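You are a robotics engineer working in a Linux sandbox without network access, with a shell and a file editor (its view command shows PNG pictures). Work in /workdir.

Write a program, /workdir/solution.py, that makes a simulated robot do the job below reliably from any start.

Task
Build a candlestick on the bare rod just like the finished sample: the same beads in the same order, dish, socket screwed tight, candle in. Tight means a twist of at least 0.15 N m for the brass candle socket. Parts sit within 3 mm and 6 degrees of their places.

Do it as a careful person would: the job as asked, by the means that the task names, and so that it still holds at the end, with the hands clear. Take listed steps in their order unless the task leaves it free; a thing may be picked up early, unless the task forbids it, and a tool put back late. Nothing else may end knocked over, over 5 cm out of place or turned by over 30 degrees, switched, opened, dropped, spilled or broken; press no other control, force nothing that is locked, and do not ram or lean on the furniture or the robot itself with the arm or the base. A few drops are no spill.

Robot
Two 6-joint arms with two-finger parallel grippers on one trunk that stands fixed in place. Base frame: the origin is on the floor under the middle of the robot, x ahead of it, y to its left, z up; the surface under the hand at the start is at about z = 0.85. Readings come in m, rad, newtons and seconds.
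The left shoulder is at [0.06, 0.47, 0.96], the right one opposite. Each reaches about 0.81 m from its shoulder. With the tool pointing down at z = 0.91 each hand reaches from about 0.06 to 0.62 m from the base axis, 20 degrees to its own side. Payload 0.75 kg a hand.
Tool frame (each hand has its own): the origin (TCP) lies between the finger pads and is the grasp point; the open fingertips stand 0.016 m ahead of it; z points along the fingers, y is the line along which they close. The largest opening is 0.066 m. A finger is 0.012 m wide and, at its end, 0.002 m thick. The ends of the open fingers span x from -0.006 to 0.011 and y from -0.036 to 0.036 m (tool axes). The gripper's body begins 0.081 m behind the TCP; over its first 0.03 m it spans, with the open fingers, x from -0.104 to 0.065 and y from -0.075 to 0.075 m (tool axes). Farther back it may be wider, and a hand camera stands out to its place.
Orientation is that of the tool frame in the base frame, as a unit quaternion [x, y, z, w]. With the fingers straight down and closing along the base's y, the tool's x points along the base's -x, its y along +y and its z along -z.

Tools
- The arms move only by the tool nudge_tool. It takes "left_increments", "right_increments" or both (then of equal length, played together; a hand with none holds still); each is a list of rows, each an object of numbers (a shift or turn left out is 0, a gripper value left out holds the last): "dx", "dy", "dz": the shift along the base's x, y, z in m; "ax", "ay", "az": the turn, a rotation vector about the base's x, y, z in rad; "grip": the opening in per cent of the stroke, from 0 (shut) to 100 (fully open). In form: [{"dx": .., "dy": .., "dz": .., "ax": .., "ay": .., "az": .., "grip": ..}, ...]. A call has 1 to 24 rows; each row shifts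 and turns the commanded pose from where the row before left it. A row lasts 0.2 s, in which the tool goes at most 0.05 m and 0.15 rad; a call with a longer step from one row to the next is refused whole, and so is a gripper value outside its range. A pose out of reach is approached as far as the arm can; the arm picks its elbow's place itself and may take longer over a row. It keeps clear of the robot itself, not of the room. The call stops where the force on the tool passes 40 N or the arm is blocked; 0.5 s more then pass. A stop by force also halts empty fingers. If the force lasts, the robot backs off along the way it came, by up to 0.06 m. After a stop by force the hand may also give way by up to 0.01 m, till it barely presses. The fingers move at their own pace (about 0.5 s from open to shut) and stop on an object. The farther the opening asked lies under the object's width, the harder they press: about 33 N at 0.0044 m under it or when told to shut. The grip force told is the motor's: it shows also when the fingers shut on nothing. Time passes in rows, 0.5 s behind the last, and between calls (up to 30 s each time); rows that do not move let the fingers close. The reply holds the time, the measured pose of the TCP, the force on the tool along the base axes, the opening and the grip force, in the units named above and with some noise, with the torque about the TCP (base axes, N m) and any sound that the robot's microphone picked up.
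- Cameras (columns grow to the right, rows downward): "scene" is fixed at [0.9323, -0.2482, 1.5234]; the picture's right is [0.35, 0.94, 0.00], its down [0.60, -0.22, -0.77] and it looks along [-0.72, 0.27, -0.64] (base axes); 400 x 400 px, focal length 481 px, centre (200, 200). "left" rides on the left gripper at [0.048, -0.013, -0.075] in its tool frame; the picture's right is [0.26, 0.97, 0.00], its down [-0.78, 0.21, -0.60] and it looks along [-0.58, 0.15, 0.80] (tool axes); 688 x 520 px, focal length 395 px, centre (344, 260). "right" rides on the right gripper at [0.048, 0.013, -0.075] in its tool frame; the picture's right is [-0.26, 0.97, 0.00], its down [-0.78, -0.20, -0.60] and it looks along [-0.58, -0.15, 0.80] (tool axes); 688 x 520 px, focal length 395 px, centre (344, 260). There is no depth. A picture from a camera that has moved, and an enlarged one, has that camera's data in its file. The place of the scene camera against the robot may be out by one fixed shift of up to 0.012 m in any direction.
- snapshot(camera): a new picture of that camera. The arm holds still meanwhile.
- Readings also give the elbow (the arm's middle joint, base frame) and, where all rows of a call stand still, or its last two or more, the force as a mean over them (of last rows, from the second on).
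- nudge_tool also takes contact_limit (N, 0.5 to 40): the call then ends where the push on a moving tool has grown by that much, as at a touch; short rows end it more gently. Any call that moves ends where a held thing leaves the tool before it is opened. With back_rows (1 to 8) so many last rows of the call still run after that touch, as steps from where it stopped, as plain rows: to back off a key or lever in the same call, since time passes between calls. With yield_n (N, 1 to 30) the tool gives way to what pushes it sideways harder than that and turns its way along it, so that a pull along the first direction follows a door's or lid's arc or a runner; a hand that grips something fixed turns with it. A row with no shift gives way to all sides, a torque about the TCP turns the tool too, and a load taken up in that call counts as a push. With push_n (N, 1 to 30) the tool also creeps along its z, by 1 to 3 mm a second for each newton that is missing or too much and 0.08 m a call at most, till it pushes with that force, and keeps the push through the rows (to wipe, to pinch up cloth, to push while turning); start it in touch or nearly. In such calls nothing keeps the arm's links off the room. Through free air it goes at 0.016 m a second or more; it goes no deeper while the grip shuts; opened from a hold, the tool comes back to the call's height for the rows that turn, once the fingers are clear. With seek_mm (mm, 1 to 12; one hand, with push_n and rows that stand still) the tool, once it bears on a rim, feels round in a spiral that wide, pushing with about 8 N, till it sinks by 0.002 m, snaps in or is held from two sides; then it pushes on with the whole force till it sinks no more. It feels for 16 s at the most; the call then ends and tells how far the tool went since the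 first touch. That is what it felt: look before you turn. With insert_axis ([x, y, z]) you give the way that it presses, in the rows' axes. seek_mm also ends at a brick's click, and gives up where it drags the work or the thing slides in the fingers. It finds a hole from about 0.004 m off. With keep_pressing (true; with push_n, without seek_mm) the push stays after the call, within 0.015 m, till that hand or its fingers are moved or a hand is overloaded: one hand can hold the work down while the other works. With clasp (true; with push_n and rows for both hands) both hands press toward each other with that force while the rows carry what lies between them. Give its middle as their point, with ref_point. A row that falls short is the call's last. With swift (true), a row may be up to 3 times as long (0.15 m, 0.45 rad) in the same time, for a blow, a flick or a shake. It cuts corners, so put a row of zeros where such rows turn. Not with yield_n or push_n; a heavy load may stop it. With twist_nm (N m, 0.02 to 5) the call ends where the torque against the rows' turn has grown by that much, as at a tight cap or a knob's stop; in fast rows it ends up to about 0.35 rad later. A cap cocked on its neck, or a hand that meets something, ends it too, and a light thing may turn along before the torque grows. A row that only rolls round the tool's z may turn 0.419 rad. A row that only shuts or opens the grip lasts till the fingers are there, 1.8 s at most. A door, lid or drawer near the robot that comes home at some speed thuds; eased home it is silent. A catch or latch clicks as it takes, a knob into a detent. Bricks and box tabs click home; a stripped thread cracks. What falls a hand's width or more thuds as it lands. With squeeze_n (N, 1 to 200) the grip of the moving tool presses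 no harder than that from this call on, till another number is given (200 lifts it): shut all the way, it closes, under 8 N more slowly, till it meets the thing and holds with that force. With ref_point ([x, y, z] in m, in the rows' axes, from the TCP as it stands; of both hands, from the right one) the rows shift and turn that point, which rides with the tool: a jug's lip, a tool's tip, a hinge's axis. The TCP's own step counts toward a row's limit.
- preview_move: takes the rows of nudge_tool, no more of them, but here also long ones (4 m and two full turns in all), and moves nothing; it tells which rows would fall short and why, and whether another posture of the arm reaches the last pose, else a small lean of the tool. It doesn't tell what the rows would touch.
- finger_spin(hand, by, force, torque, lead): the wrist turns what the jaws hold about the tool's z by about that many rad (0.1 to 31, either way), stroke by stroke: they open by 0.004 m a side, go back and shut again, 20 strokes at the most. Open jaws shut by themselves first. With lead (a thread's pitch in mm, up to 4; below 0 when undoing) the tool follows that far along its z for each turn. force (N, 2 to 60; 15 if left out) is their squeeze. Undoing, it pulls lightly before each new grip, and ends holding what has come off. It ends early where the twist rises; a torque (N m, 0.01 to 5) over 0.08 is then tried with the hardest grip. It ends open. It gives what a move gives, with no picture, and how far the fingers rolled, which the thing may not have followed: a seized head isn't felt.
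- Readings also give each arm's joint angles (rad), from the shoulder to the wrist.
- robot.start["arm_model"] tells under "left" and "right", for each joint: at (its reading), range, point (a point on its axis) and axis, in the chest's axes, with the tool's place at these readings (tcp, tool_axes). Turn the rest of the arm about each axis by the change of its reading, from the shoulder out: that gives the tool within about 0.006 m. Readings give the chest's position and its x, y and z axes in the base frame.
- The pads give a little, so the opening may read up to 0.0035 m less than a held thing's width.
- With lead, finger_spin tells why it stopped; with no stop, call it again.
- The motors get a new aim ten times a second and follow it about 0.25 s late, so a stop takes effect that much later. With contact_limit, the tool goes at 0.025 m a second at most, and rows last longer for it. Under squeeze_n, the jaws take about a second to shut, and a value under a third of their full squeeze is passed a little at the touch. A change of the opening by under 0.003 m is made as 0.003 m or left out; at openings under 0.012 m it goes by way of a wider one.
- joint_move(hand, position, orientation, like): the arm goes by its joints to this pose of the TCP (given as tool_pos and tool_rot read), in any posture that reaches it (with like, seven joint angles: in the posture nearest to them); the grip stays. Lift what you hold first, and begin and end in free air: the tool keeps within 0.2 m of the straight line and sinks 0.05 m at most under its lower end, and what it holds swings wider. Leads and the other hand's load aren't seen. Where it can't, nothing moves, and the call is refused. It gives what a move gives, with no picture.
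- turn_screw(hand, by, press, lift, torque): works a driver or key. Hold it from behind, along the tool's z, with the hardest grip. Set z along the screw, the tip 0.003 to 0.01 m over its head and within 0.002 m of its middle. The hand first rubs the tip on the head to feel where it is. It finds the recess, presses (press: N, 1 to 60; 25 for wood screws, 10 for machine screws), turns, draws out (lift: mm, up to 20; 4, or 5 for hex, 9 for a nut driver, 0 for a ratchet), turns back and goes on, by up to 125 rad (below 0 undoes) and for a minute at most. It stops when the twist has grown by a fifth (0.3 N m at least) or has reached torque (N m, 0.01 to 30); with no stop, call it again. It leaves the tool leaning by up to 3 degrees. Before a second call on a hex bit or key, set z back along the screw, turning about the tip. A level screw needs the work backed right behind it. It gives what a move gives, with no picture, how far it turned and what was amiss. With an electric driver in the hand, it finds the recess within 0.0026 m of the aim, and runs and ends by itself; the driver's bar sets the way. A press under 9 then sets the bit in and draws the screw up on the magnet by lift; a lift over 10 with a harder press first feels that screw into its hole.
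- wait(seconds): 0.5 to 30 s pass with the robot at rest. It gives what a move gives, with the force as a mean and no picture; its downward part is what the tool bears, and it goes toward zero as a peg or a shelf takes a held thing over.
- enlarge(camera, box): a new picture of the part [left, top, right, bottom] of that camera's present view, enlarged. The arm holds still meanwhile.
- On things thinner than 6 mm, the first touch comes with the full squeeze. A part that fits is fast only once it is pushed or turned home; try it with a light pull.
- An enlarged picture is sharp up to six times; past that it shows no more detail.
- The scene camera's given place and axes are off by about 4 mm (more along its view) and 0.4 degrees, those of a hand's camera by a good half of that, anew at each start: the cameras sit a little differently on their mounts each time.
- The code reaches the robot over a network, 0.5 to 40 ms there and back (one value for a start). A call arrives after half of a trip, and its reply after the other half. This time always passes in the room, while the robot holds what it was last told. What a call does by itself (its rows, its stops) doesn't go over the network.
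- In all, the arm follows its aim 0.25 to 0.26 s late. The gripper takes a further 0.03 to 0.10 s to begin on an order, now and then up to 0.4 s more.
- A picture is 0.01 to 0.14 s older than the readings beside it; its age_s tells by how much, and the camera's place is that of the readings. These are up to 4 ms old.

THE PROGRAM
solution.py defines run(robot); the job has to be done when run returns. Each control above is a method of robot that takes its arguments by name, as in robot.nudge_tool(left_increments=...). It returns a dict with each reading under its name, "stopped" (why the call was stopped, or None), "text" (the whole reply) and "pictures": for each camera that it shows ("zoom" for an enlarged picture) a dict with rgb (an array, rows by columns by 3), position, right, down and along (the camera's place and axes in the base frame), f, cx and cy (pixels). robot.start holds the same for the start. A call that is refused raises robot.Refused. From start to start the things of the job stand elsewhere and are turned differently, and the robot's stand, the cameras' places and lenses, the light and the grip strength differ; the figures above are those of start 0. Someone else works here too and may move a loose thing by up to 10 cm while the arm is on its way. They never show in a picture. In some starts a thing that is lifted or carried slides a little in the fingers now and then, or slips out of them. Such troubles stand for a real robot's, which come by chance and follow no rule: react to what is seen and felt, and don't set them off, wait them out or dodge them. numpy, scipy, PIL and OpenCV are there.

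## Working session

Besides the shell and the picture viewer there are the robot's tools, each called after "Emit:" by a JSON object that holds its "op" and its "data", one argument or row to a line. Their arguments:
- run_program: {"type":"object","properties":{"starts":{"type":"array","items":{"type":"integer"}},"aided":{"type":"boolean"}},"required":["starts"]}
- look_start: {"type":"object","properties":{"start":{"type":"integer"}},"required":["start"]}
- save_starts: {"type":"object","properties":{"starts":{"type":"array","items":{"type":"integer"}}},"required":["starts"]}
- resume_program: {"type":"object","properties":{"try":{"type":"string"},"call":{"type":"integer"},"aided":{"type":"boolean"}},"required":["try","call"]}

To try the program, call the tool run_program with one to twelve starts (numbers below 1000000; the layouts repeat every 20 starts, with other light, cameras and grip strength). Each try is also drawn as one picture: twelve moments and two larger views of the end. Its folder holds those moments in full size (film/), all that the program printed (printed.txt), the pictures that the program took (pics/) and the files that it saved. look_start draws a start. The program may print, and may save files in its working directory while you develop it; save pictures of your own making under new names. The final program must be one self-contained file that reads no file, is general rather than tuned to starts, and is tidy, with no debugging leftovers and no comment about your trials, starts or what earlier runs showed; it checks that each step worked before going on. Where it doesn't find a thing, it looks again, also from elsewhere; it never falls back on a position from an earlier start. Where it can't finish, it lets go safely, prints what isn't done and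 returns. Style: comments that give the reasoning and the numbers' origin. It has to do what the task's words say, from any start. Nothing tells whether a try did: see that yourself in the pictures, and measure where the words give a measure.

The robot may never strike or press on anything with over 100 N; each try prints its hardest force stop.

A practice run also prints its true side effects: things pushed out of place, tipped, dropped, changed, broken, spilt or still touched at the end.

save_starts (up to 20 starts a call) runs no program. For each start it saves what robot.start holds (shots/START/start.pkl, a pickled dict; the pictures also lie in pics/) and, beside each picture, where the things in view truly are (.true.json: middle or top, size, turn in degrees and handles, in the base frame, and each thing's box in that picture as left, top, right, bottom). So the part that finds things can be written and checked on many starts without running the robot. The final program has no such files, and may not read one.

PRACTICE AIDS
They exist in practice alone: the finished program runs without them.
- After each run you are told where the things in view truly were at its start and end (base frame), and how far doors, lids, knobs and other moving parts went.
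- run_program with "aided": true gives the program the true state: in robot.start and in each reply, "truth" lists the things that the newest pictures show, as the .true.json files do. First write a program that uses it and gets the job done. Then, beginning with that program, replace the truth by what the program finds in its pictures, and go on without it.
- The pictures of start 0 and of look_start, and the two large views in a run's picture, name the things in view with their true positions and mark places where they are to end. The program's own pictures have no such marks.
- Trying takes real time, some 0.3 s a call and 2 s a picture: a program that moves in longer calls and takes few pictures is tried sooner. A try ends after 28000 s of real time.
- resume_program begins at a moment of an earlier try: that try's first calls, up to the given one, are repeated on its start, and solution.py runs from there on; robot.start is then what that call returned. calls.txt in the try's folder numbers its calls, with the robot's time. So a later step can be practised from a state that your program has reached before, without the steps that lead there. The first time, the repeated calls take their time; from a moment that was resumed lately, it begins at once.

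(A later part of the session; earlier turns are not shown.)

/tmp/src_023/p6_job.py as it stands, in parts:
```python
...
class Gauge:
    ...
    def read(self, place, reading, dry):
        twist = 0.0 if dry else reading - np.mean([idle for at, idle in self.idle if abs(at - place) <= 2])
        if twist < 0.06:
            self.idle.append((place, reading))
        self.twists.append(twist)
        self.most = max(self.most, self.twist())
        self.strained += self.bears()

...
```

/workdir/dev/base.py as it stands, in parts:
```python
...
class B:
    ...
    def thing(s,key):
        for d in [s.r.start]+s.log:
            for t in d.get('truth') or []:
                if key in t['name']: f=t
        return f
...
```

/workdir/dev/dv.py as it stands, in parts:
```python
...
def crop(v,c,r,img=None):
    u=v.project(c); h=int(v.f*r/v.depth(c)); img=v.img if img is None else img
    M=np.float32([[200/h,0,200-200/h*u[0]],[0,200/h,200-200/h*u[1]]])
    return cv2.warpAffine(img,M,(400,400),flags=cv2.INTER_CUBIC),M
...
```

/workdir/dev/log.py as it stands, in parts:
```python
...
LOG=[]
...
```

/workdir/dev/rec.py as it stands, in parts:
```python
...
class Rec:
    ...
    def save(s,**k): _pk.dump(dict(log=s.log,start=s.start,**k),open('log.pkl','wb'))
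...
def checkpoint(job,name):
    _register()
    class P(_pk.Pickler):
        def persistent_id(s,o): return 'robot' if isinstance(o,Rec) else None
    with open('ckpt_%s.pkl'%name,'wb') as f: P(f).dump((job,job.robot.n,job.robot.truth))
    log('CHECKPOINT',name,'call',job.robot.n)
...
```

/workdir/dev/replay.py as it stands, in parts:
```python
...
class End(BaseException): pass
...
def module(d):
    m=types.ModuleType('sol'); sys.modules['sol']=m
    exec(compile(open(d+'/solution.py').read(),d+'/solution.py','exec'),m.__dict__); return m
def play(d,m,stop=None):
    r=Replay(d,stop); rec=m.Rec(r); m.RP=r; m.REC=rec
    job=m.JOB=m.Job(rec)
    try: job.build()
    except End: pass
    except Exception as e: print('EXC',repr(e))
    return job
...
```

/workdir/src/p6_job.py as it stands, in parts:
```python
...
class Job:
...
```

```bash
cd /workdir; for s in 1 3 4 6 8 9 10 12 13 15 17 19; do echo "== $s"; grep -E "RESULT (lies|GAVE|got .* 1 |on rod)" runs/051_start$s/log.txt | sed -e 's/RESULT //' -e 's/array//' | cut -c1-130 | paste -sd'|' ; done; echo; grep -h -A2 "   down" runs/051_start*/log.txt | grep -v '^--' | paste - - - | awk '{print}' | sed -e 's/  */ /g' | cut -c1-170 | head -40
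```

```text
== 1
lies dish (([411.,  11., 854.]), 180)|got dish 1 72 s 152|lies pink (([342., 295., 860.]), 180)|got pink 1 25 s 226|lies candle (([ 231., -198.,  860.]), 90)|got candle 1 34 s 292|GAVE UP candle there is no room to put it down (([ 233., -197.,  905.]), 90) 295
== 3
lies dish (([487.,  35., 854.]), 0)|got dish 1 26 s 110|lies pink (([375., 192., 861.]), 0)|got pink 1 28 s 172|lies candle (([ 497., -278.,  860.]), 90)|GAVE UP candle it isn't where it was (([ 497., -278.,  860.]), 90) 548|lies green (([ 396., -428.,  863.]), 0)|got green 1 23 s 591|lies socket (([ 471., -404.,  865.]), 180)|got socket 1 80 s 693|lies teal (([ 366., -272.,  860.]), 0)|got teal 1 23 s 750|lies orange (([382., 101., 860.]), 0)|got orange 1 27 s 808
== 4
on rod|lies pink (([486.,  83.,  11.]), 0)|GAVE UP pink the pink bead can't be found (([486.,  83.,  11.]), 0) 141|lies candle (([340., -42., 914.]), 0)|GAVE UP candle things have been moved (([340., -42., 914.]), 0) 503|lies green (([936.,  51., 865.]), 98)|GAVE UP green the green bead can't be found (([936.,  51., 865.]), 98) 559|lies socket (([ 405., -299.,  865.]), 0)|got socket 1 28 s 614|lies teal (([ 314., -349.,  860.]), 0)|got teal 1 21 s 671|GAVE UP teal stopped in row 4 (right hand): the force on the tool passed its limit at 45 N (the readings are from after the stop);
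== 6
lies dish (([535., 192., 855.]), 0)|got dish 1 33 s 114|lies pink (([408., 346., 860.]), 180)|got pink 1 25 s 172|lies candle (([498., -16., 861.]), 90)|GAVE UP candle it isn't where it was (([498., -16., 861.]), 90) 559|lies green (([ 543., -250.,  863.]), 0)|got green 1 29 s 613|lies socket (([ 352., -183.,  864.]), 88)|got socket 1 37 s 680|lies teal (([ 428., -100.,  860.]), 0)|got teal 1 25 s 744|lies orange (([448., 189., 860.]), 0)|got orange 1 22 s 799
== 8
lies dish (([488.,  80., 854.]), 0)|got dish 1 28 s 111|lies pink (([ 426., -290.,  861.]), 0)|got pink 1 24 s 182|lies candle (([ 331., -170.,  890.]), 0)|got candle 1 28 s 240|lies green (([ 392., -383.,  863.]), 0)|got green 1 29 s 309|lies socket (([ 371., -222.,  865.]), 0)|got socket 1 38 s 383|lies teal (([597.,  -6., 860.]), 180)|GAVE UP teal the teal bead can't be found (([597.,  -6., 860.]), 180) 600|lies orange (([316., 174., 860.]), 0)|got orange 1 24 s 669
== 9
on rod|lies pink (([294., 323., 861.]), 0)|got pink 1 21 s 135|lies candle (([ 312., -312.,  861.]), 90)|got candle 1 27 s 195|lies green (([ 277., -139.,  863.]), 0)|got green 1 28 s 255|lies socket (([219.,  21.,  60.]), 89)|GAVE UP socket the socket can't be found (([219.,  21.,  60.]), 89) 322|lies teal (([ 361., -172.,  860.]), 0)|got teal 1 36 s 376|lies orange (([360., 202., 860.]), 0)|got orange 1 20 s 428
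== 10
lies dish (([429., 117., 854.]), 0)|got dish 1 24 s 103|lies pink (([297., 430.,  10.]), 180)|GAVE UP pink the pink bead can't be found (([297., 430.,  10.]), 180) 161|lies candle (([ 307., -235.,  861.]), 90)|got candle 1 36 s 215|lies green (([178.,  27.,  59.]), 180)|GAVE UP green the green bead can't be found (([178.,  27.,  59.]), 180) 275|lies socket (([338.,  36., 889.]), 0)|GAVE UP socket the socket can't be found (([338.,  36., 889.]), 0) 330|lies teal (([ 286., -165.,  860.]), 0)|got teal 1 30 s 391|lies orange (([351., 139., 860.]), 0)|got orange 1 24 s 450
== 12
lies dish (([523., -54., 854.]), 0)|GAVE UP dish the dish can't be found (([523., -54., 854.]), 0) 374|lies pink (([282., 208., 861.]), 0)|got pink 1 23 s 417|lies candle (([ 346., -356.,  890.]), 0)|got candle 1 22 s 473|lies green (([ 363., -242.,  863.]), 0)|got green 1 23 s 533|lies socket (([ 463., -306.,  864.]), 87)|got socket 1 29 s 592|lies teal (([ 297., -207.,  860.]), 0)|got teal 1 24 s 648|lies orange (([426., -50., 862.]), 167)|got orange 1 99 s 759
== 13
lies dish (([446.,  46., 855.]), 0)|got dish 1 36 s 136|lies pink (([316., -88., 884.]), 0)|GAVE UP pink the pink bead can't be found (([316., -88., 884.]), 0) 200|lies candle (([ 301., -350.,  861.]), 90)|got candle 1 30 s 257|lies green (([ 412., -362.,  863.]), 0)|got green 1 25 s 317|lies socket (([ 379., -295.,  865.]), 0)|got socket 1 22 s 380|lies teal (([ 291., -279.,  860.]), 0)|got teal 1 22 s 436|lies orange (([346.,  47., 860.]), 0)|got orange 1 23 s 492
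== 15
lies dish (([410.,  92., 855.]), 0)|got dish 1 29 s 110|lies pink (([271., 176., 861.]), 0)|got pink 1 31 s 174|lies candle (([ 271., -145.,  890.]), 0)|got candle 1 31 s 243|lies green (([ 214., -123.,   13.]), 0)|GAVE UP green the green bead can't be found (([ 214., -123.,   13.]), 0) 307|lies socket (([ 350., -309.,  864.]), 88)|got socket 1 29 s 358|lies teal (([ 361., -214.,  860.]), 0)|got teal 1 19 s 414|lies orange (([310., 111., 860.]), 0)|got orange 1 28 s 472
== 17
lies dish (([486., 175., 854.]), 0)|got dish 1 28 s 109|lies pink (([530., 224., 860.]), 180)|got pink 1 21 s 162|lies candle (([ 517., -218.,  890.]), 0)|got candle 1 23 s 217|lies green (([ 364., -260.,  863.]), 180)|got green 1 23 s 276|lies socket (([ 429., -182.,  865.]), 0)|got socket 1 34 s 338|lies teal (([ 358., -105.,  860.]), 0)|got teal 1 29 s 401|lies orange (([406., 194., 860.]), 0)|got orange 1 21 s 453
== 19
lies dish (([ 313., -240.,  854.]), 180)|got dish 1 78 s 151|lies pink (([ 352., -120.,  861.]), 0)|got pink 1 22 s 211|lies candle (([ 379., -210.,  896.]), 0)|got candle 1 36 s 288|lies green (([ 448., -303.,  863.]), 0)|got green 1 22 s 345|lies socket (([ 344., -378.,  865.]), 0)|got socket 1 24 s 400|lies teal (([ 275., -199.,  860.]), 0)|got teal 1 22 s 459|lies orange (([ 317., -154.,  860.]), 0)|got orange 1 20 s 513

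 down [ 286. -100.4 899.8] [-0.9 0. 1.6]	 relaxed [ 285.8 -101.1 899.3] [ 0.2 1.2 -0.2]	 opened [ 285.8 -101.2 899.2] [ 0.4 1.3 -0.4]
 down [ 300.5 -100.8 869.4] [ 1.2 -1.6 1.9]	 relaxed [ 300.4 -100.9 869.3] [ 2.6 -4.9 2.3]	 opened [ 300.2 -100.8 869.3] [ 2.5 -5. 0.7]
 down [298.4 278. 871.6] [ 0.5 -0.4 4.1]	 relaxed [298.3 278.2 871.5] [ 2.1 -1.3 0.2]	 opened [298.2 278.2 871.5] [ 1.9 -0.8 -0.7]
 down [425.5 100.8 870. ] [-0.8 0.9 3.4]	 relaxed [425.7 101.1 870.3] [ 1.5 -0.2 -0.3]	 opened [425.7 101.2 870.3] [ 1.8 -1.9 -0.3]
 down [ 353. -195.9 866.9] [-1.4 -1.1 5.3]	 relaxed [ 352.8 -196.4 867.2] [ 2.5 2.7 -0.5]	 opened [ 352.9 -196.7 867.1] [ 3.2 3.6 -0.2]
 down [ 274.8 -145.9 869.2] [-1.9 6.5 2.9]	 relaxed [ 274. -146.3 869.6] [ 0.7 -3.3 -1.2]	 opened [ 274.9 -145.9 869.9] [-0.1 0.9 -1.2]
 down [347.4 149.7 871.1] [-0.2 0.6 3.9]	 relaxed [347.5 149.9 871.1] [ 0.5 -1.3 -0.1]	 opened [347.3 150.5 870.7] [ 0.7 -1.3 -1.2]
 down [421.5 74.5 871.8] [-0.2 0.2 4. ]	 relaxed [421.4 74.6 871.8] [ 1.6 -0.3 -0.4]	 opened [421.3 74.9 871.8] [ 0.8 -0.4 -1.4]
 down [374.5 123.3 902.8] [-4.6 -8.3 2.5]	 relaxed [374.5 123.3 902.8] [0.4 0.1 0.2]	 opened [374.4 122.8 902.7] [-0.4 -0.4 -1.2]
 down [ 374.3 -250.4 874.1] [-1.4 0.2 4.8]	 relaxed [ 374. -250.4 874. ] [3.8 1.1 1.5]	 opened [ 373.6 -250. 873.8] [ 2. 1.1 -0.4]
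 down [ 433.5 -325.8 869.3] [1.5 0.8 4.2]	 relaxed [ 433.4 -325.8 869.3] [3.1 0.3 0.1]	 opened [ 433.3 -325.9 869.3] [ 2.6 0.6 -0. ]
 down [ 349.6 -326.3 870.8] [-0.9 0.6 6.2]	 relaxed [ 349.7 -326.4 870.7] [0.8 2. 4. ]	 opened [ 348.9 -326.7 870.1] [ 0.2 0.9 -0.1]
 down [275.6 75.1 872.2] [-2.2 -4.3 3.5]	 relaxed [275.7 75.1 872. ] [4.3 9.6 5.4]	 opened [275.8 74.2 870.5] [3.3 7. 1.1]
 down [298. 123.8 870.3] [-1. -1.2 5.9]	 relaxed [298. 123.7 870.2] [0.2 1.6 1.7]	 opened [297.8 122.1 869.7] [ 0.3 -0.5 -0.3]
 down [423.5 25.4 869.3] [ 0.5 -0.5 2.4]	 relaxed [423.6 25.5 869.2] [0. 1.2 1.9]	 opened [423.5 25.6 869.2] [ 0.9 -1.3 0.3]
 down [ 277.2 -345.8 866.5] [0.9 1.3 9.4]	 relaxed [ 277. -345.8 866.5] [2.7 2.9 3. ]	 opened [ 277. -345.8 866.5] [ 0.1 -0.8 0.4]
 down [298.6 97.4 874.9] [1.2 1.4 3.3]	 relaxed [298.9 96.7 875.2] [ 2.3 5.9 -0.7]	 opened [298.7 96.3 875.1] [-0.7 -2.8 -0.5]
 down [ 372.3 -250.4 879.9] [-1.4 0. 5.2]	 relaxed [ 372. -250.4 880. ] [ 0.7 0.9 -1. ]	 opened [ 371.7 -250.9 879.9] [ 0. -0.3 -1.6]
 down [ 273.9 -249.8 868.6] [-1.1 -2.4 6.3]	 relaxed [ 273.9 -249.9 868.6] [1.5 3. 1.5]	 opened [ 273.6 -249.7 868.5] [ 2. 1.2 -0. ]
 down [298.6 26.1 871.8] [-0.6 1.6 5.8]	 relaxed [298.3 25.9 872. ] [ 1.3 -1.9 -1. ]	 opened [297.7 25.7 872.2] [ 0.7 -2. -0.5]
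 down [398.9 74.6 869.2] [-1.2 2.3 3. ]	 relaxed [399. 74.7 869.1] [ 1.7 -0.5 1.1]	 opened [399.6 75.1 869.3] [ 1.3 -1.4 -0.5]
 down [298.6 174. 872.2] [-3. -8.3 2.6]	 relaxed [299.1 173.4 872.2] [ 1.4 3.6 -0.6]	 opened [298.7 173.8 872.4] [-0.7 -1.3 -1.2]
 down [273.8 -96.9 899.7] [-0.8 2.8 5. ]	 relaxed [273.8 -97. 899.7] [ 1.1 -6. 2.7]	 opened [273.8 -96.6 899.6] [-0.3 1.7 -0.5]
 down [ 354.4 -290.9 869.9] [-2. -2. 4.5]	 relaxed [ 354.4 -290.8 869.7] [0.5 0.8 0. ]	 opened [ 354.4 -290.8 869.7] [ 0.7 1.3 -0.4]
 down [ 349.2 -201.4 869.3] [-1.6 -2.5 8. ]	 relaxed [ 349.1 -201.4 869.1] [1. 2.3 1. ]	 opened [ 349.3 -202.1 869.4] [ 1.1 1.2 -0.1]
 down [323. 99.4 869.3] [ 0.1 -0.5 4.8]	 relaxed [322.3 98.5 869.3] [-1. -3.2 -0.9]	 opened [322.5 98.6 869.6] [-0.6 -3.4 -1.1]
 down [324.1 274.9 868.8] [-0.6 0.1 4.8]	 relaxed [324.3 274.7 868.9] [ 2.9 -1. 1.9]	 opened [324.3 274.8 868.8] [ 2.3 -1.1 1.4]
 down [475.4 174.7 869.3] [0.6 0.5 5.8]	 relaxed [475.1 174.4 869.4] [0.4 0.9 0.6]	 opened [474.6 173.7 869.2] [ 1.2 -0.6 0.3]
 down [449.9 45.9 901.1] [-2.8 -1.7 1.9]	 relaxed [449.7 45.4 901. ] [2. 3.8 2.8]	 opened [449.7 45.7 901.5] [ 3.2 3.6 -0.1]
 down [ 423.1 -101.6 874.8] [-1.7 -1.6 3.4]	 relaxed [ 422.9 -101.6 874.6] [-0.2 1.1 0.8]	 opened [ 423. -101.3 874.6] [1.6 3. 0.1]
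 down [ 498.9 -201.7 875.2] [1.8 0. 3.5]	 relaxed [ 498.8 -201.6 875.1] [3.5 1.1 1.2]	 opened [ 497.9 -201.9 874.7] [ 2.3 0.3 -0.3]
 down [ 350.1 -124.5 871.8] [ 1.2 -1.3 2. ]	 relaxed [ 350. -124.4 870.8] [ 2.9 -5.8 -0.5]	 opened [ 350.1 -124.4 870.7] [ 2.2 -4.3 -0.5]
 down [374.9 199.5 869.5] [-1.2 0.9 3.9]	 relaxed [374.6 199.1 869.6] [ 1.4 -1.1 0.1]	 opened [374.9 199.4 869.6] [ 1.2 -0.6 -0.2]
 down [ 359. -299.4 900.2] [1.8 1.2 2.4]	 relaxed [ 358.8 -299.8 900. ] [1.8 0.1 0.6]	 opened [ 358.7 -299.9 899.9] [1. 1.2 0.7]
 down [ 323.6 -274.2 871. ] [1.4 0.1 4.5]	 relaxed [ 323.4 -274.3 870.8] [3.9 1.6 4.3]	 opened [ 323.2 -274.2 870.9] [-0.7 0.2 0.8]
 down [ 399.5 -321.9 873.9] [-1.1 -1.3 4.3]	 relaxed [ 399.5 -321.6 873.9] [ 3.2 0.4 -1.4]	 opened [ 399.1 -321.3 873.9] [ 3.7 0.7 -0.1]
 down [347.7 123.7 900. ] [-1. -4.5 2. ]	 relaxed [346.3 123.5 899.9] [-1.4 -2.4 -1.3]	 opened [346.3 124.6 900.6] [ 1.2 1.8 -0.1]
 down [ 450. -272.1 874.7] [-0.8 -2. 6.3]	 relaxed [ 450. -271.9 874.7] [-1.6 -0.3 0.1]	 opened [ 449.8 -271.2 874.8] [-1.2 -0.7 -0.9]
 down [297.3 147. 876.8] [-0.4 -2.7 2. ]	 relaxed [296.9 147.3 877.2] [ 0.8 2.1 -1.6]	 opened [297.2 147.4 877.6] [ 0.2 1. -0.9]
 down [ 299.3 -202.3 869.5] [-2.1 -2.8 7.9]	 relaxed [ 299.1 -202.5 869.5] [0.4 2.3 0.9]	 opened [ 298.1 -202.4 869.5] [-0.5 1. 1. ]
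```

```bash
cd /workdir && for s in 3 6; do echo "== $s"; awk '/RESULT lies candle/,/GAVE UP candle/' runs/051_start$s/log.txt | grep -vE "merit (0\.[0-4]|-)" | cut -c1-150 | head -24; done; echo == 1; awk '/RESULT lies candle/,/GAVE UP candle/' runs/051_start1/log.txt | grep -v "  find" | cut -c1-170 | head; echo == 4;  awk '/RESULT got teal 1/,/GAVE UP teal/' runs/051_start4/log.txt | grep -v "  find" | cut -c1-170 | head -12; grep -E "RESULT (dropped|on rod)" runs/051_start4/log.txt | head -4; cat src/p4_plan.py
```

```text
== 3
RESULT lies candle (array([ 497., -278.,  860.]), 90)
  find candle [ 497.1 -274.8  860.4] [-31.   95.1  -0. ] merit 0.69
  find candle [ 498.2 -278.4  860.4] [ 30.9 -95.1  -0.1] merit 1.00
  find candle [ 498.2 -278.3  860.4] [ 31.  -95.1  -0.1] merit 1.00
SETBACK _get ('candle',) no hand can get at the candle 213
  find candle [ 497.1 -274.8  860.4] [-31.   95.1  -0. ] merit 0.69
  find candle [ 498.2 -278.4  860.4] [ 30.9 -95.1  -0.1] merit 1.00
  find candle [ 498.2 -278.4  860.4] [ 31.  -95.1  -0.1] merit 1.00
  find candle [ 514.1 -256.9  890. ] [  0.   0. 100.] merit 0.50
  find candle [ 497.1 -274.8  860.4] [-31.   95.1  -0. ] merit 0.69
  find candle [ 498.2 -278.3  860.4] [ 30.9 -95.1  -0.1] merit 1.00
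  find candle [ 498.2 -278.3  860.4] [ 31.  -95.1  -0.1] merit 1.00
  find candle [407.4 266.9 860.4] [100.   -2.4   0. ] merit 0.76
  find candle [402.5 267.  860.4] [-100.     2.6   -0. ] merit 0.77
  find candle [ 303.  -247.8  860.4] [  0.3 100.   -0. ] merit 0.56
  find candle [ 302.9 -252.   860.4] [  -0.3 -100.     0. ] merit 0.55
  find candle [ 292.5 -590.4  860.4] [45.1 89.2 -0. ] merit 0.62
  find candle [ 304.3 -586.   860.4] [  0.5 100.   -0. ] merit 0.59
  find candle [ 304.2 -559.7  860.4] [  -0.5 -100.     0. ] merit 0.70
  find candle [259.6   1.6 890.1] [  0.   0. 100.] merit 0.54
  find candle [259.6   1.6 890.1] [  0.   0. 100.] merit 0.54
  find candle [259.6   1.6 890.1] [  0.   0. 100.] merit 0.54
  find candle [264.7 -35.5 860.4] [33.1 94.4 -0. ] merit 0.56
  find candle [262.1 -43.  860.4] [-33.1 -94.4   0. ] merit 0.56
== 6
RESULT lies candle (array([498., -16., 861.]), 90)
  find candle [493.1 -15.7 860.4] [-92.3  38.6   0.1] merit 0.84
  find candle [493.1 -15.7 860.5] [-92.3  38.5   0.1] merit 0.83
  find candle [497.6 -17.6 860.4] [ 92.3 -38.4  -0.1] merit 0.95
SETBACK _get ('candle',) no hand can get at the candle 213
  find candle [497.6 -17.6 860.4] [ 92.4 -38.2  -0.1] merit 0.95
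  find candle [493.1 -15.7 860.4] [-92.3  38.5   0. ] merit 0.85
  find candle [497.5 -17.6 860.4] [ 92.4 -38.3  -0.1] merit 0.96
  find candle [497.5 -17.8 860.4] [ 92.8 -37.3  -0.1] merit 0.60
  find candle [493.  -15.9 860.4] [-92.5  38.    0.1] merit 0.83
  find candle [493.1 -15.9 860.4] [-92.6  37.9   0.1] merit 0.82
  find candle [497.6 -17.7 860.5] [ 92.6 -37.8  -0.1] merit 0.91
  find candle [493.1 -15.7 860.4] [-92.3  38.4   0.1] merit 0.84
  find candle [497.6 -17.6 860.4] [ 92.4 -38.2  -0.1] merit 0.90
  find candle [227.9 -95.9 860.4] [-25.8  96.6  -0. ] merit 0.75
  find candle [ 234.1 -118.7  860.4] [-29.9  95.4  -0. ] merit 0.74
  find candle [228.6 -99.2 860.4] [ 26.5 -96.4   0. ] merit 0.84
  find candle [ 235.6 -123.   860.4] [ 29.7 -95.5   0. ] merit 0.76
  find candle [227.9 -95.9 860.4] [-25.8  96.6  -0. ] merit 0.75
  find candle [ 234.3 -119.6  860.4] [-29.9  95.4   0. ] merit 0.74
  find candle [228.6 -99.2 860.4] [ 26.5 -96.4   0. ] merit 0.84
  find candle [ 235.6 -123.   860.4] [ 29.7 -95.5   0. ] merit 0.76
  find candle [227.9 -95.9 860.4] [-25.8  96.6  -0. ] merit 0.75
  find candle [ 234.3 -119.6  860.4] [-29.9  95.4   0. ] merit 0.74
== 1
RESULT lies candle (array([ 231., -198.,  860.]), 90)
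  stands seen 0.79 sup 0.74 [ 0.4  0.3 -0. ]
pick candle right yaw 3.17 tilt -0.47 [ 233.1 -195.9  860.5] (array([0., 0., 0.]), np.float64(0.99)) 2 miss 0.58
SETBACK _get ('candle',) it isn't where it was 274
  stands seen 0.79 sup 0.71 [ 0.4  0.3 -0. ]
pick candle right yaw 3.17 tilt -0.47 [ 232.8 -195.9  860.5] (array([0., 0., 0.]), np.float64(1.0)) 1 miss 0.58
  stands seen 0.79 sup 0.72 [ 0.4  0.3 -0. ]
   width 19.8 of 20.9 [ 0.2 -0.  -1. ]
   load sup 0.94 [ 1.3 -0.1  0.6] lean 0.025
RESULT holds candle tilt true 90 thought 88
== 4
RESULT got teal 1 21 s 671
put away teal [ 375. -150.  860.] lean 0.00 lift 0.000 [0.1 0.6] merit 1.36
SETBACK put_away (<<run_path>.Arm object at 0x7f387a377c50>,) stopped in row 4 (right hand): the force on the tool passed its limit at 41 N (the readings are from after t
put away teal [ 375. -150.  860.] lean 0.00 lift 0.000 [0.1 0.6] merit 1.36
SETBACK put_away (<<run_path>.Arm object at 0x7f387a377c50>,) stopped in row 6 (right hand): the force on the tool passed its limit at 40 N (the readings are from after t
put away teal [ 375. -150.  860.] lean 0.00 lift 0.000 [0.1 0.6] merit 1.36
SETBACK put_away (<<run_path>.Arm object at 0x7f387a377c50>,) stopped in row 4 (right hand): the force on the tool passed its limit at 45 N (the readings are from after t
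RESULT GAVE UP teal stopped in row 4 (right hand): the force on the tool passed its limit at 45 N (the readings are from after the stop); the commanded pose is now the me
RESULT dropped dish from [ 317.4  -32.8 1089.2]
RESULT on rod
RESULT dropped pink from [ 314.5  -23.5 1080.9]
RESULT dropped candle from [ 336.8  -42.3 1098.2]
# ----------------------------------------------------------------------------------------
# Keeping clear: the room is a list of upright cylinders (x, y, radius, top), the hand a
# cloud of points, the arm's links a row of balls. A pose is (x, y, z, yaw, tilt).
# ----------------------------------------------------------------------------------------

LINK_RADIUS = 0.045
RANDOM = np.random.default_rng(0)       # for trial ways, so that a second search tries new ones


def hand_points(width):
    """Points over the gripper's surface, some 12 mm apart (tool frame), by its described sizes."""
    points = [grid(np.linspace(-0.036, 0.036, 6), np.linspace(-0.075, 0.075, 11), (-0.081, -0.11)),     # rail
              grid((-0.104, -0.084, -0.064), (-0.025, 0, 0.025), (-0.081, -0.11, -0.14)),               # block
              grid((0.042, 0.065), (-0.025, 0, 0.025), (-0.068, -0.095))]                               # camera
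    for body in finger_bodies(width)[::2]:
        for s in (0, 0.15, 0.3, 0.5, 0.75, 1, 1.25):
            corners = body[:4] + s * (body[4:] - body[:4])
            points += [corners, (corners[:2] + corners[2:]) / 2]
    for body in finger_bodies(width)[1::2]:
        points.append(body[4:])
    return np.vstack(points)


def cloud_of(arm, width=None):
    """The hand's points with those of its load."""
    points = hand_points(arm.width if width is None else width)
    return points if arm.load is None else np.vstack([points, arm.load.points()])


def gap_to(points, cylinders):
    """Distance from each set of points (n x m x 3) to the nearest cylinder."""
    if not len(cylinders):
        return np.full(len(points), 1.0)
    x, y, radius, top = np.array(cylinders, np.float32).T
    points = points.astype(np.float32)[..., None]
    beside = np.hypot(points[..., 0, :] - x, points[..., 1, :] - y) - radius
    above = points[..., 2, :] - top
    gap = np.hypot(np.maximum(beside, 0), np.maximum(above, 0)) + np.minimum(np.maximum(beside, above), 0)
    return gap.min(axis=(1, 2))


def reach_margin(arm, poses):
    """How much reach each pose leaves (m; below 0 there is none), a joint's last 0.1 rad as 0.01 m."""
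    poses = np.atleast_2d(poses)
    q, stretch = arm.joints_for(poses[:, :3], tool_axes(poses[:, 3], poses[:, 4]))
    room = np.minimum(q - arm.limits[:, 0], arm.limits[:, 1] - q)[:, [0, 1, 3, 4, 5]].min(axis=1)
    # Joints whirl round where the wrist is straight, or passes over the shoulder or behind it.
    ahead = np.linalg.norm((arm.chain(q)[1] - arm.shoulder)[:, :2], axis=1)
    whirl = np.min([q[:, 4] - 0.3, 3 * (ahead - 0.02), 2 - np.abs(q[:, 0])], axis=0)
    return np.min([stretch, 0.1 * room + 0.002, 0.1 * whirl], axis=0)


def link_balls(arm, q):
    """The middles of the balls that cover forearm and wrist, for each set of joint angles."""
    elbow, wrist, tcp = (point[:, None] for point in arm.chain(q)[:3])
    s = np.linspace(0, 1, 7)[:, None]
    return np.concatenate([elbow + s * (wrist - elbow), wrist + s[1:3] * 1.2 * (tcp - wrist)], axis=1)


def clearance(arm, poses, cloud, cylinders):
    """The least distance from hand, load and arm to the things on the table, for each pose."""
    poses = np.atleast_2d(poses)
    R = tool_axes(poses[:, 3], poses[:, 4])
    return np.minimum(gap_to(poses[:, None, :3] + cloud @ np.swapaxes(R, 1, 2), cylinders),
                      gap_to(link_balls(arm, arm.joints_for(poses[:, :3], R)[0]), cylinders) - LINK_RADIUS)


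def skyline(arm):
    """The upper side of an arm with a tilted hand, as cylinders for the other arm to keep clear of."""
    points = hand_points(arm.width)
    return ([(x, y, 0.008, z) for x, y, z in arm.p + points[points[:, 0] < -0.03] @ arm.R.T]
            + [(x, y, LINK_RADIUS, z + LINK_RADIUS) for x, y, z in link_balls(arm, arm.q[None])[0]])


def between(corners, step):
    """Poses along the legs between corners, the first left out; a radian counts as 0.25 m."""
    poses = []
    for a, b in zip(corners[:-1], corners[1:]):
        n = int(max(np.linalg.norm((b - a)[:3]), 0.25 * np.linalg.norm((b - a)[3:])) / step) + 1
        poses.append(a + np.arange(1, n + 1)[:, None] / n * (b - a))
    return np.vstack(poses)


def find_way(arm, start, goal, cloud, cylinders, floor, least):
    """The corners of a way that rises to `floor`, crosses and comes down with `least` room; or None."""
    ends = np.array([start, goal])
    end_gaps = clearance(arm, ends, cloud, cylinders)
    end_reach = reach_margin(arm, ends).min()

    def room_on(corners):
        poses = between(corners, 0.012)
        if reach_margin(arm, poses).min() < min(0.008, end_reach - 0.002):
            return 0
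        # An end may lie near a thing; from there the room only has to grow with the distance.
        away = np.linalg.norm(poses[:, None, :3] - ends[:, :3], axis=2)
        funnel = (end_gaps - 0.002 + 0.2 * np.maximum(away - 0.012, 0)).min(axis=1)
        gaps = clearance(arm, poses, cloud, cylinders)
        return gaps[gaps < funnel].min(initial=1)

    def length(way):
        return np.linalg.norm(np.diff(way, axis=0) * [1, 1, 1, 0.1, 0.1], axis=1).sum() + 0.02 * len(way)

    def roomiest(ways):
        """The shortest with 25 mm of room, which covers what the arm trails and sags; else the roomiest."""
        best, most = None, least
        for way in sorted(ways, key=length):
            room = room_on(way)
            if room > most:
                best, most = way, room + 0.001
            if room > 0.025:
                break
        return best

    def raised(pose, z, back=0.0):
        return np.r_[pose[:2] + back * unit((arm.shoulder - pose[:3])[:2]), max(z, pose[2]), pose[3:]]

    def way_up(end):
        if end[2] >= floor:
            return [end]
        ways = [[end, raised(end, floor, back)] for back in (0, 0.04, 0.08)]
        for _ in range(150):
            aside = end + RANDOM.normal(size=5) * [0.04, 0.04, 0, 0.2, 0.1] + RANDOM.uniform(0, 0.06) * np.eye(5)[2]
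            ways.append([end, aside, raised(aside, floor, RANDOM.choice([0, 0.05]))])
        return roomiest(ways)

    if np.linalg.norm(goal[:3] - start[:3]) < 0.08 and room_on(ends) > 0.025:
        return [start, goal]
    up, down = way_up(start), way_up(goal)
    if up is None or down is None:
        return None
    a, b = up[-1], down[-1]
    ways = [[a, b]] + [[a, raised(a, z, back), raised(b, z, back), b]
                       for z in floor + np.arange(4) * 0.04 for back in (0, 0.06)]
    for _ in range(200):
        via = raised((a + b) / 2 + RANDOM.normal(size=5) * [0.09, 0.12, 0.06, 0.4, 0.15], floor)
        ways += [[a, via, b], [a, raised(a, via[2], 0.04), via, raised(b, via[2], 0.04), b]]
    over = roomiest(ways)
    return over and up[:-1] + over + down[-2::-1]


def travel(arm, way, step=0.024):
    """Goes along a way by `step` a row, slower into each corner so that the lagging arm doesn't cut it."""
    poses = []
    for a, b in zip(way[:-1], way[1:]):
        leg = between([a, b], step)
        last = leg[-2] if len(leg) > 1 else a
        if np.abs(b - a).max() > 1e-6:
            poses += [leg[:-1], last + np.array([[0.55], [0.87], [1]]) * (b - last)]
    if poses:
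        poses = np.vstack(poses)
        arm.through(poses[:, :3], tool_axes(poses[:, 3], poses[:, 4]))
```

```bash
cd /workdir && python3 - <<'P'
from PIL import Image
import glob,os
W=Image.new('RGB',(1500,1000))
for i,s in enumerate((3,6,12,10,13,8)):
    fs=sorted(glob.glob('runs/051_start%d/pics/*_scene.png'%s),key=lambda f:int(os.path.basename(f).split('_')[0]))
    im=Image.open(fs[-1] if s!=12 else fs[len(fs)//3]).convert('RGB').crop((20,100,400,353)).resize((750,500),Image.LANCZOS).resize((500,333))
    im=Image.open(fs[-1] if s!=12 else fs[len(fs)//3]).convert('RGB').crop((60,80,400,400)).resize((500,470),Image.LANCZOS)
    W.paste(im,((i%3)*500,(i//3)*480))
W.crop((0,0,1500,960)).save('/tmp/m.png')
P
cat dev/fake.py; cat dev/replay.py | head -50; grep -l "shoves" dev/*.py
```

```text
exec(open('/workdir/dev/dv.py').read())
np.set_printoptions(precision=2,suppress=True,linewidth=220)
import time
class Fake:
    """scene pictures from a start picture, zooms cut from a 3x mosaic where there is one"""
    def __init__(s,n):
        f=f'/workdir/runs/010_start{n}/mosaic.pkl'; s.n=0
        if os.path.exists(f):
            M=pickle.load(open(f,'rb')); s.start=M['start']; big=M['pic']['rgb'].astype(np.float32); sm=s.start['pictures']['scene']['rgb']
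            up=cv2.resize(sm,(1200,1200)).astype(np.float32)
            for y in(0,400,800):
                for x in(0,400,800):
                    t=big[y:y+400,x:x+400]; t*=np.median((up[y:y+400,x:x+400]+1)/(t+1))
            s.big=np.clip(big,0,255).astype(np.uint8)
        else:
            s.start=pickle.load(open(f'/workdir/shots/{n}/start.pkl','rb')); s.big=cv2.resize(s.start['pictures']['scene']['rgb'],(1200,1200),interpolation=cv2.INTER_CUBIC)
    def snapshot(s,camera): return {'pictures':{camera:s.start['pictures'][camera]}}
    def enlarge(s,camera,box):
        s.n+=1; p=s.start['pictures']['scene']; k=400/(box[2]-box[0])
        M=np.array([[3/k,0,box[0]*3+1.5/k-.5],[0,3/k,box[1]*3+1.5/k-.5]])
        return {'pictures':{'zoom':dict(p,rgb=cv2.warpAffine(s.big,M,(400,400),flags=cv2.INTER_CUBIC|cv2.WARP_INVERSE_MAP),f=p['f']*k,cx=(p['cx']-box[0])*k,cy=(p['cy']-box[1])*k)}}
MOS=[20,21,27,28,29,34,35,36,38,39]
"""Replays a recorded try through the solution.py saved with it."""
import sys,glob,json,pickle,os,types,copy
import numpy as np,cv2
np.set_printoptions(precision=1,suppress=True,linewidth=220)
class End(BaseException): pass
class Replay:
    class Refused(Exception): pass
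    def __init__(s,d,stop=None):
        s.d=d; D=pickle.load(open(d+'/log.pkl','rb')); s.L=D['log']; s.start=D['start']; s.i=0; s.stop=stop
        fs=sorted(glob.glob(d+'/pics/*.png'),key=lambda f:int(os.path.basename(f).split('_')[0]))
        s.fs=[f for f in fs if int(os.path.basename(f).split('_')[0])>0]; s.k=0; s.file=None
    def __getattr__(s,name):
        def g(**k):
            if s.i>=len(s.L) or s.i==s.stop: raise End()
            r=dict(s.L[s.i]); s.i+=1
            if r['call']!=name: print('DIVERGED',s.i,r['call'],name); raise End()
            if name in('snapshot','enlarge'):
                r['pictures']={}
                for c,p in r['pics'].items():
                    s.file=s.fs[s.k]; s.k+=1; assert s.file.endswith(c+'.png'),(s.file,c,s.i)
                    r['pictures'][c]=dict(p,rgb=cv2.imread(s.file)[...,::-1].copy())
            return r
        return g
def module(d):
    m=types.ModuleType('sol'); sys.modules['sol']=m
    exec(compile(open(d+'/solution.py').read(),d+'/solution.py','exec'),m.__dict__); return m
def play(d,m,stop=None):
    r=Replay(d,stop); rec=m.Rec(r); m.RP=r; m.REC=rec
    job=m.JOB=m.Job(rec)
    try: job.build()
    except End: pass
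    except Exception as e: print('EXC',repr(e))
    return job
if __name__=='__main__':
    d='/workdir/runs/'+sys.argv[1]; m=module(d); play(d,m)
    old=open(d+'/log.txt').read().split('\n'); n=0
    for a,b in zip(m.LOG,old):
        if a!=b: print(a);print(b);break
        n+=1
    print(n,len(old),m.RP.i,len(m.RP.L))
dev/k31.py
```

View /tmp/m.png

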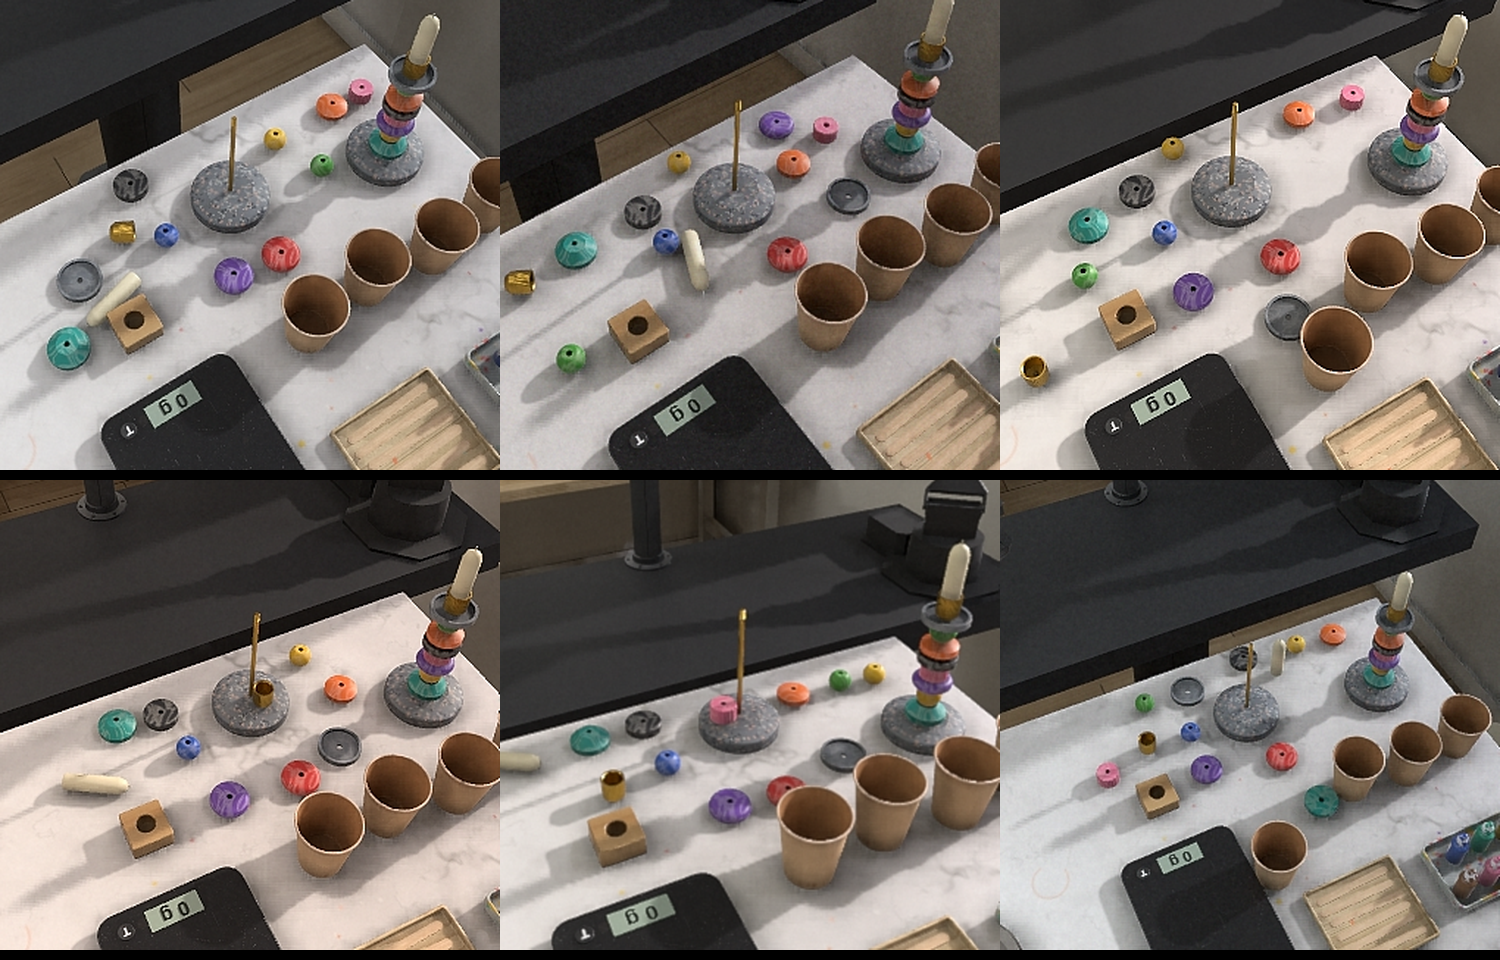

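```bash
cd /workdir && cat > dev/k34.py <<'P'
exec(open('/workdir/dev/replay.py').read().split("if __name__")[0])
s=int(sys.argv[1]); kind=sys.argv[2]
d='/workdir/runs/051_start%d'%s; m=module(d)
orig=m.Job.shove
def sh(self,thing):
    if thing.kind==kind:
        m.checkpoint(self,'sh%d'%s); raise End()
    return orig(self,thing)
m.Job.shove=sh
job=play(d,m); print(m.LOG[-3:])
P
for a in "3 candle" "6 candle" "12 dish"; do (OMP_NUM_THREADS=1 timeout 550 python3 dev/k34.py $a 2>&1 | tail -3 | cut -c1-300) & done; wait; ls ckpt*; cat src/p1_parts.py | sed -n 1,144p | grep -nE "class Shape" -A75 | cut -c1-170
```

```text
['  find dish [524.1 -51.1 854.1] [  0.   0. 100.] merit 0.86', '  find dish [525.5 -51.1 854.1] [  0.   0. 100.] merit 0.91', 'CHECKPOINT sh12 call 111']
['  find candle [ 498.2 -278.3  860.4] [ 31.  -95.1  -0.1] merit 1.00', '  find candle [ 513.2 -266.5  860.4] [ 86.1 -50.9   0. ] merit 0.20', 'CHECKPOINT sh3 call 213']
['  find candle [510.2  -3.1 860.4] [ 51.5 -85.7  -0. ] merit 0.13', '  find candle [497.6 -17.6 860.4] [ 92.3 -38.4  -0.1] merit 0.95', 'CHECKPOINT sh6 call 213']
ckpt_9008.pkl
ckpt_sh12.pkl
ckpt_sh3.pkl
ckpt_sh6.pkl
32:class Shape:
33-    """A convex solid of revolution whose origin is the middle of its axis."""
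34-
35-    def __init__(self, profile, rings=(), grip=None, wall=None, side=0):
36-        profile = np.array(profile, float) * MM
37-        self.height = profile[:, 1].max()
38-        self.radius = profile[:, 0].max()
39-        self.profile = profile - [0, self.height / 2]
40-        # Sharp circles inside the outline: radius, height, face (1 top, -1 bottom, 0 side), is a hole.
41-        self.rings = [(r * MM, z * MM - self.height / 2, face, hole) for r, z, face, hole in rings]
42-        # Height over its bottom at which the fingers take it.
43-        self.grip = self.height / 2 if grip is None else grip * MM
44-        # They close on the whole of it, or on its wall at their left (1) or right (-1) side.
45-        self.width, self.side = wall * MM if side else 2 * self.radius, side
46-        self.aside = side * (self.radius - self.width / 2)
47-        self.reversible = np.allclose(self.profile[::-1] * [1, -1], self.profile)
48-        self.rolls = self.height > self.radius      # a flatter part drops on a face
49-        self.lands_on_head = self.profile[-1, 0] > 0.01 and not self.reversible
50-
51-    def rest(self, axis):
52-        """The height of its middle when it lies on the table with this axis."""
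53-        return TABLE + np.max(self.profile @ [flat(axis), -axis[2]])
54-
55-
56-def rounded(radius, height, bulge, reach=90.0):
57-    """Profile whose side is an elliptic arc that stands out by `bulge`."""
58-    a = np.radians(np.linspace(-reach, reach, 17))
59-    return np.c_[radius - bulge * (1 - np.cos(a)), height / 2 * (1 + np.sin(a) / np.sin(a[-1]))]
60-
61-
62-def bead(profile, grip=None):
63-    top = max(z for _, z in profile)
64-    return Shape(profile, [(3.6, top, 1, True), (3.6, 0, -1, True)], grip)
65-
66-
67-BALL = bead(rounded(15.5, 26, 14.7, 60.4))
68-RING = bead(rounded(24.45, 15, 6.9, 85))
69-DISH = [(27.4, 0), (27.85, 0.5), (27.85, 8.2)], [(3.5, 3, 1, False), (24.3, 8.2, 1, False), (27.85, 8.2, 0, False)]
70-# Taken by its wall, with one fingertip just over its floor, the dish needs less room.
71-DISH_BY_WALL = [Shape(*DISH, grip=10.8, wall=3.5, side=side) for side in (1, -1)]
72-SHAPES = {
73-    "teal": bead([(24.2, 0), (24.95, 0.7), (24.95, 8.9), (12.9, 20)], grip=4.5),
74-    "yellow": BALL, "green": BALL, "blue": BALL,
75-    "purple": RING, "red": RING,
76-    "pink": bead([(15.9, 0), (16.9, 1), (16.9, 20), (15.9, 21)]),
77-    "black": bead([(22.3, 0), (23.4, 1.1), (23.4, 10.9), (22.3, 12)]),
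78-    "orange": bead([(11.9, 0), (22, 5.9), (22, 14.1), (11.9, 20)]),
79-    "dish": Shape(*DISH),
80-    "socket": Shape([(8.5, 0), (13.55, 6.2), (13.75, 30)],
81-                    [(10.9, 28.8, 1, True), (4, 0, -1, True), (13.75, 30, 0, False), (13.55, 6.2, 0, False)], 18),
82-    "candle": Shape([(8.2, 0), (10.45, 2.3), (10.45, 68), (7.8, 76.3), (2.5, 80)], grip=40),
83-    "foot": Shape([(51.5, 0), (51.9, 2), (51.9, 14.9), (50.5, 17), (30, 22), (10, 24)]),
84-    "cup": Shape([(26, 0), (38.5, 83)]),
85-    "block": Shape([(30, 0), (30, 24)]),
86-}
87-BEADS = ("teal", "green", "blue", "purple", "red", "pink", "orange", "yellow", "black")
88-GREY = ("black", "foot")
89-
90-# Colour of each kind once the table is balanced to white: ranges of hue (degrees),
91-# saturation and brightness, as they appear in sun and shade.
92-COLOURS = {
93-    "teal": ((160, 190), (0.22, 1), (0.12, 2)),
94-    "yellow": ((37, 56), (0.42, 1), (0.45, 2)),
95-    "green": ((90, 135), (0.2, 1), (0.12, 2)),
96-    "blue": ((212, 238), (0.28, 1), (0.15, 2)),
97-    "purple": ((248, 285), (0.18, 1), (0.15, 2)),
98-    "red": ((-6, 8), (0.35, 1), (0.25, 2)),
99-    "pink": ((-38, -11), (0.18, 1), (0.3, 2)),
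100-    "orange": ((10, 23.5), (0.45, 1), (0.45, 2)),
101-    "black": (None, (0, 0.14), (0.1, 0.52)),
102-    "dish": ((185, 250), (0.04, 0.2), (0.2, 0.9)),
103-    "foot": (None, (0, 0.28), (0.2, 0.85)),
104-    "socket": ((30, 50), (0.55, 1), (0.12, 2)),
105-    "rod": ((30, 52), (0.45, 1), (0.15, 2)),
106-    "far rod": ((30, 60), (0.15, 1), (0.15, 2)),        # two pixels wide, it blends with what is behind
107-    "candle": ((33, 62), (0.09, 0.33), (0.45, 2)),
```

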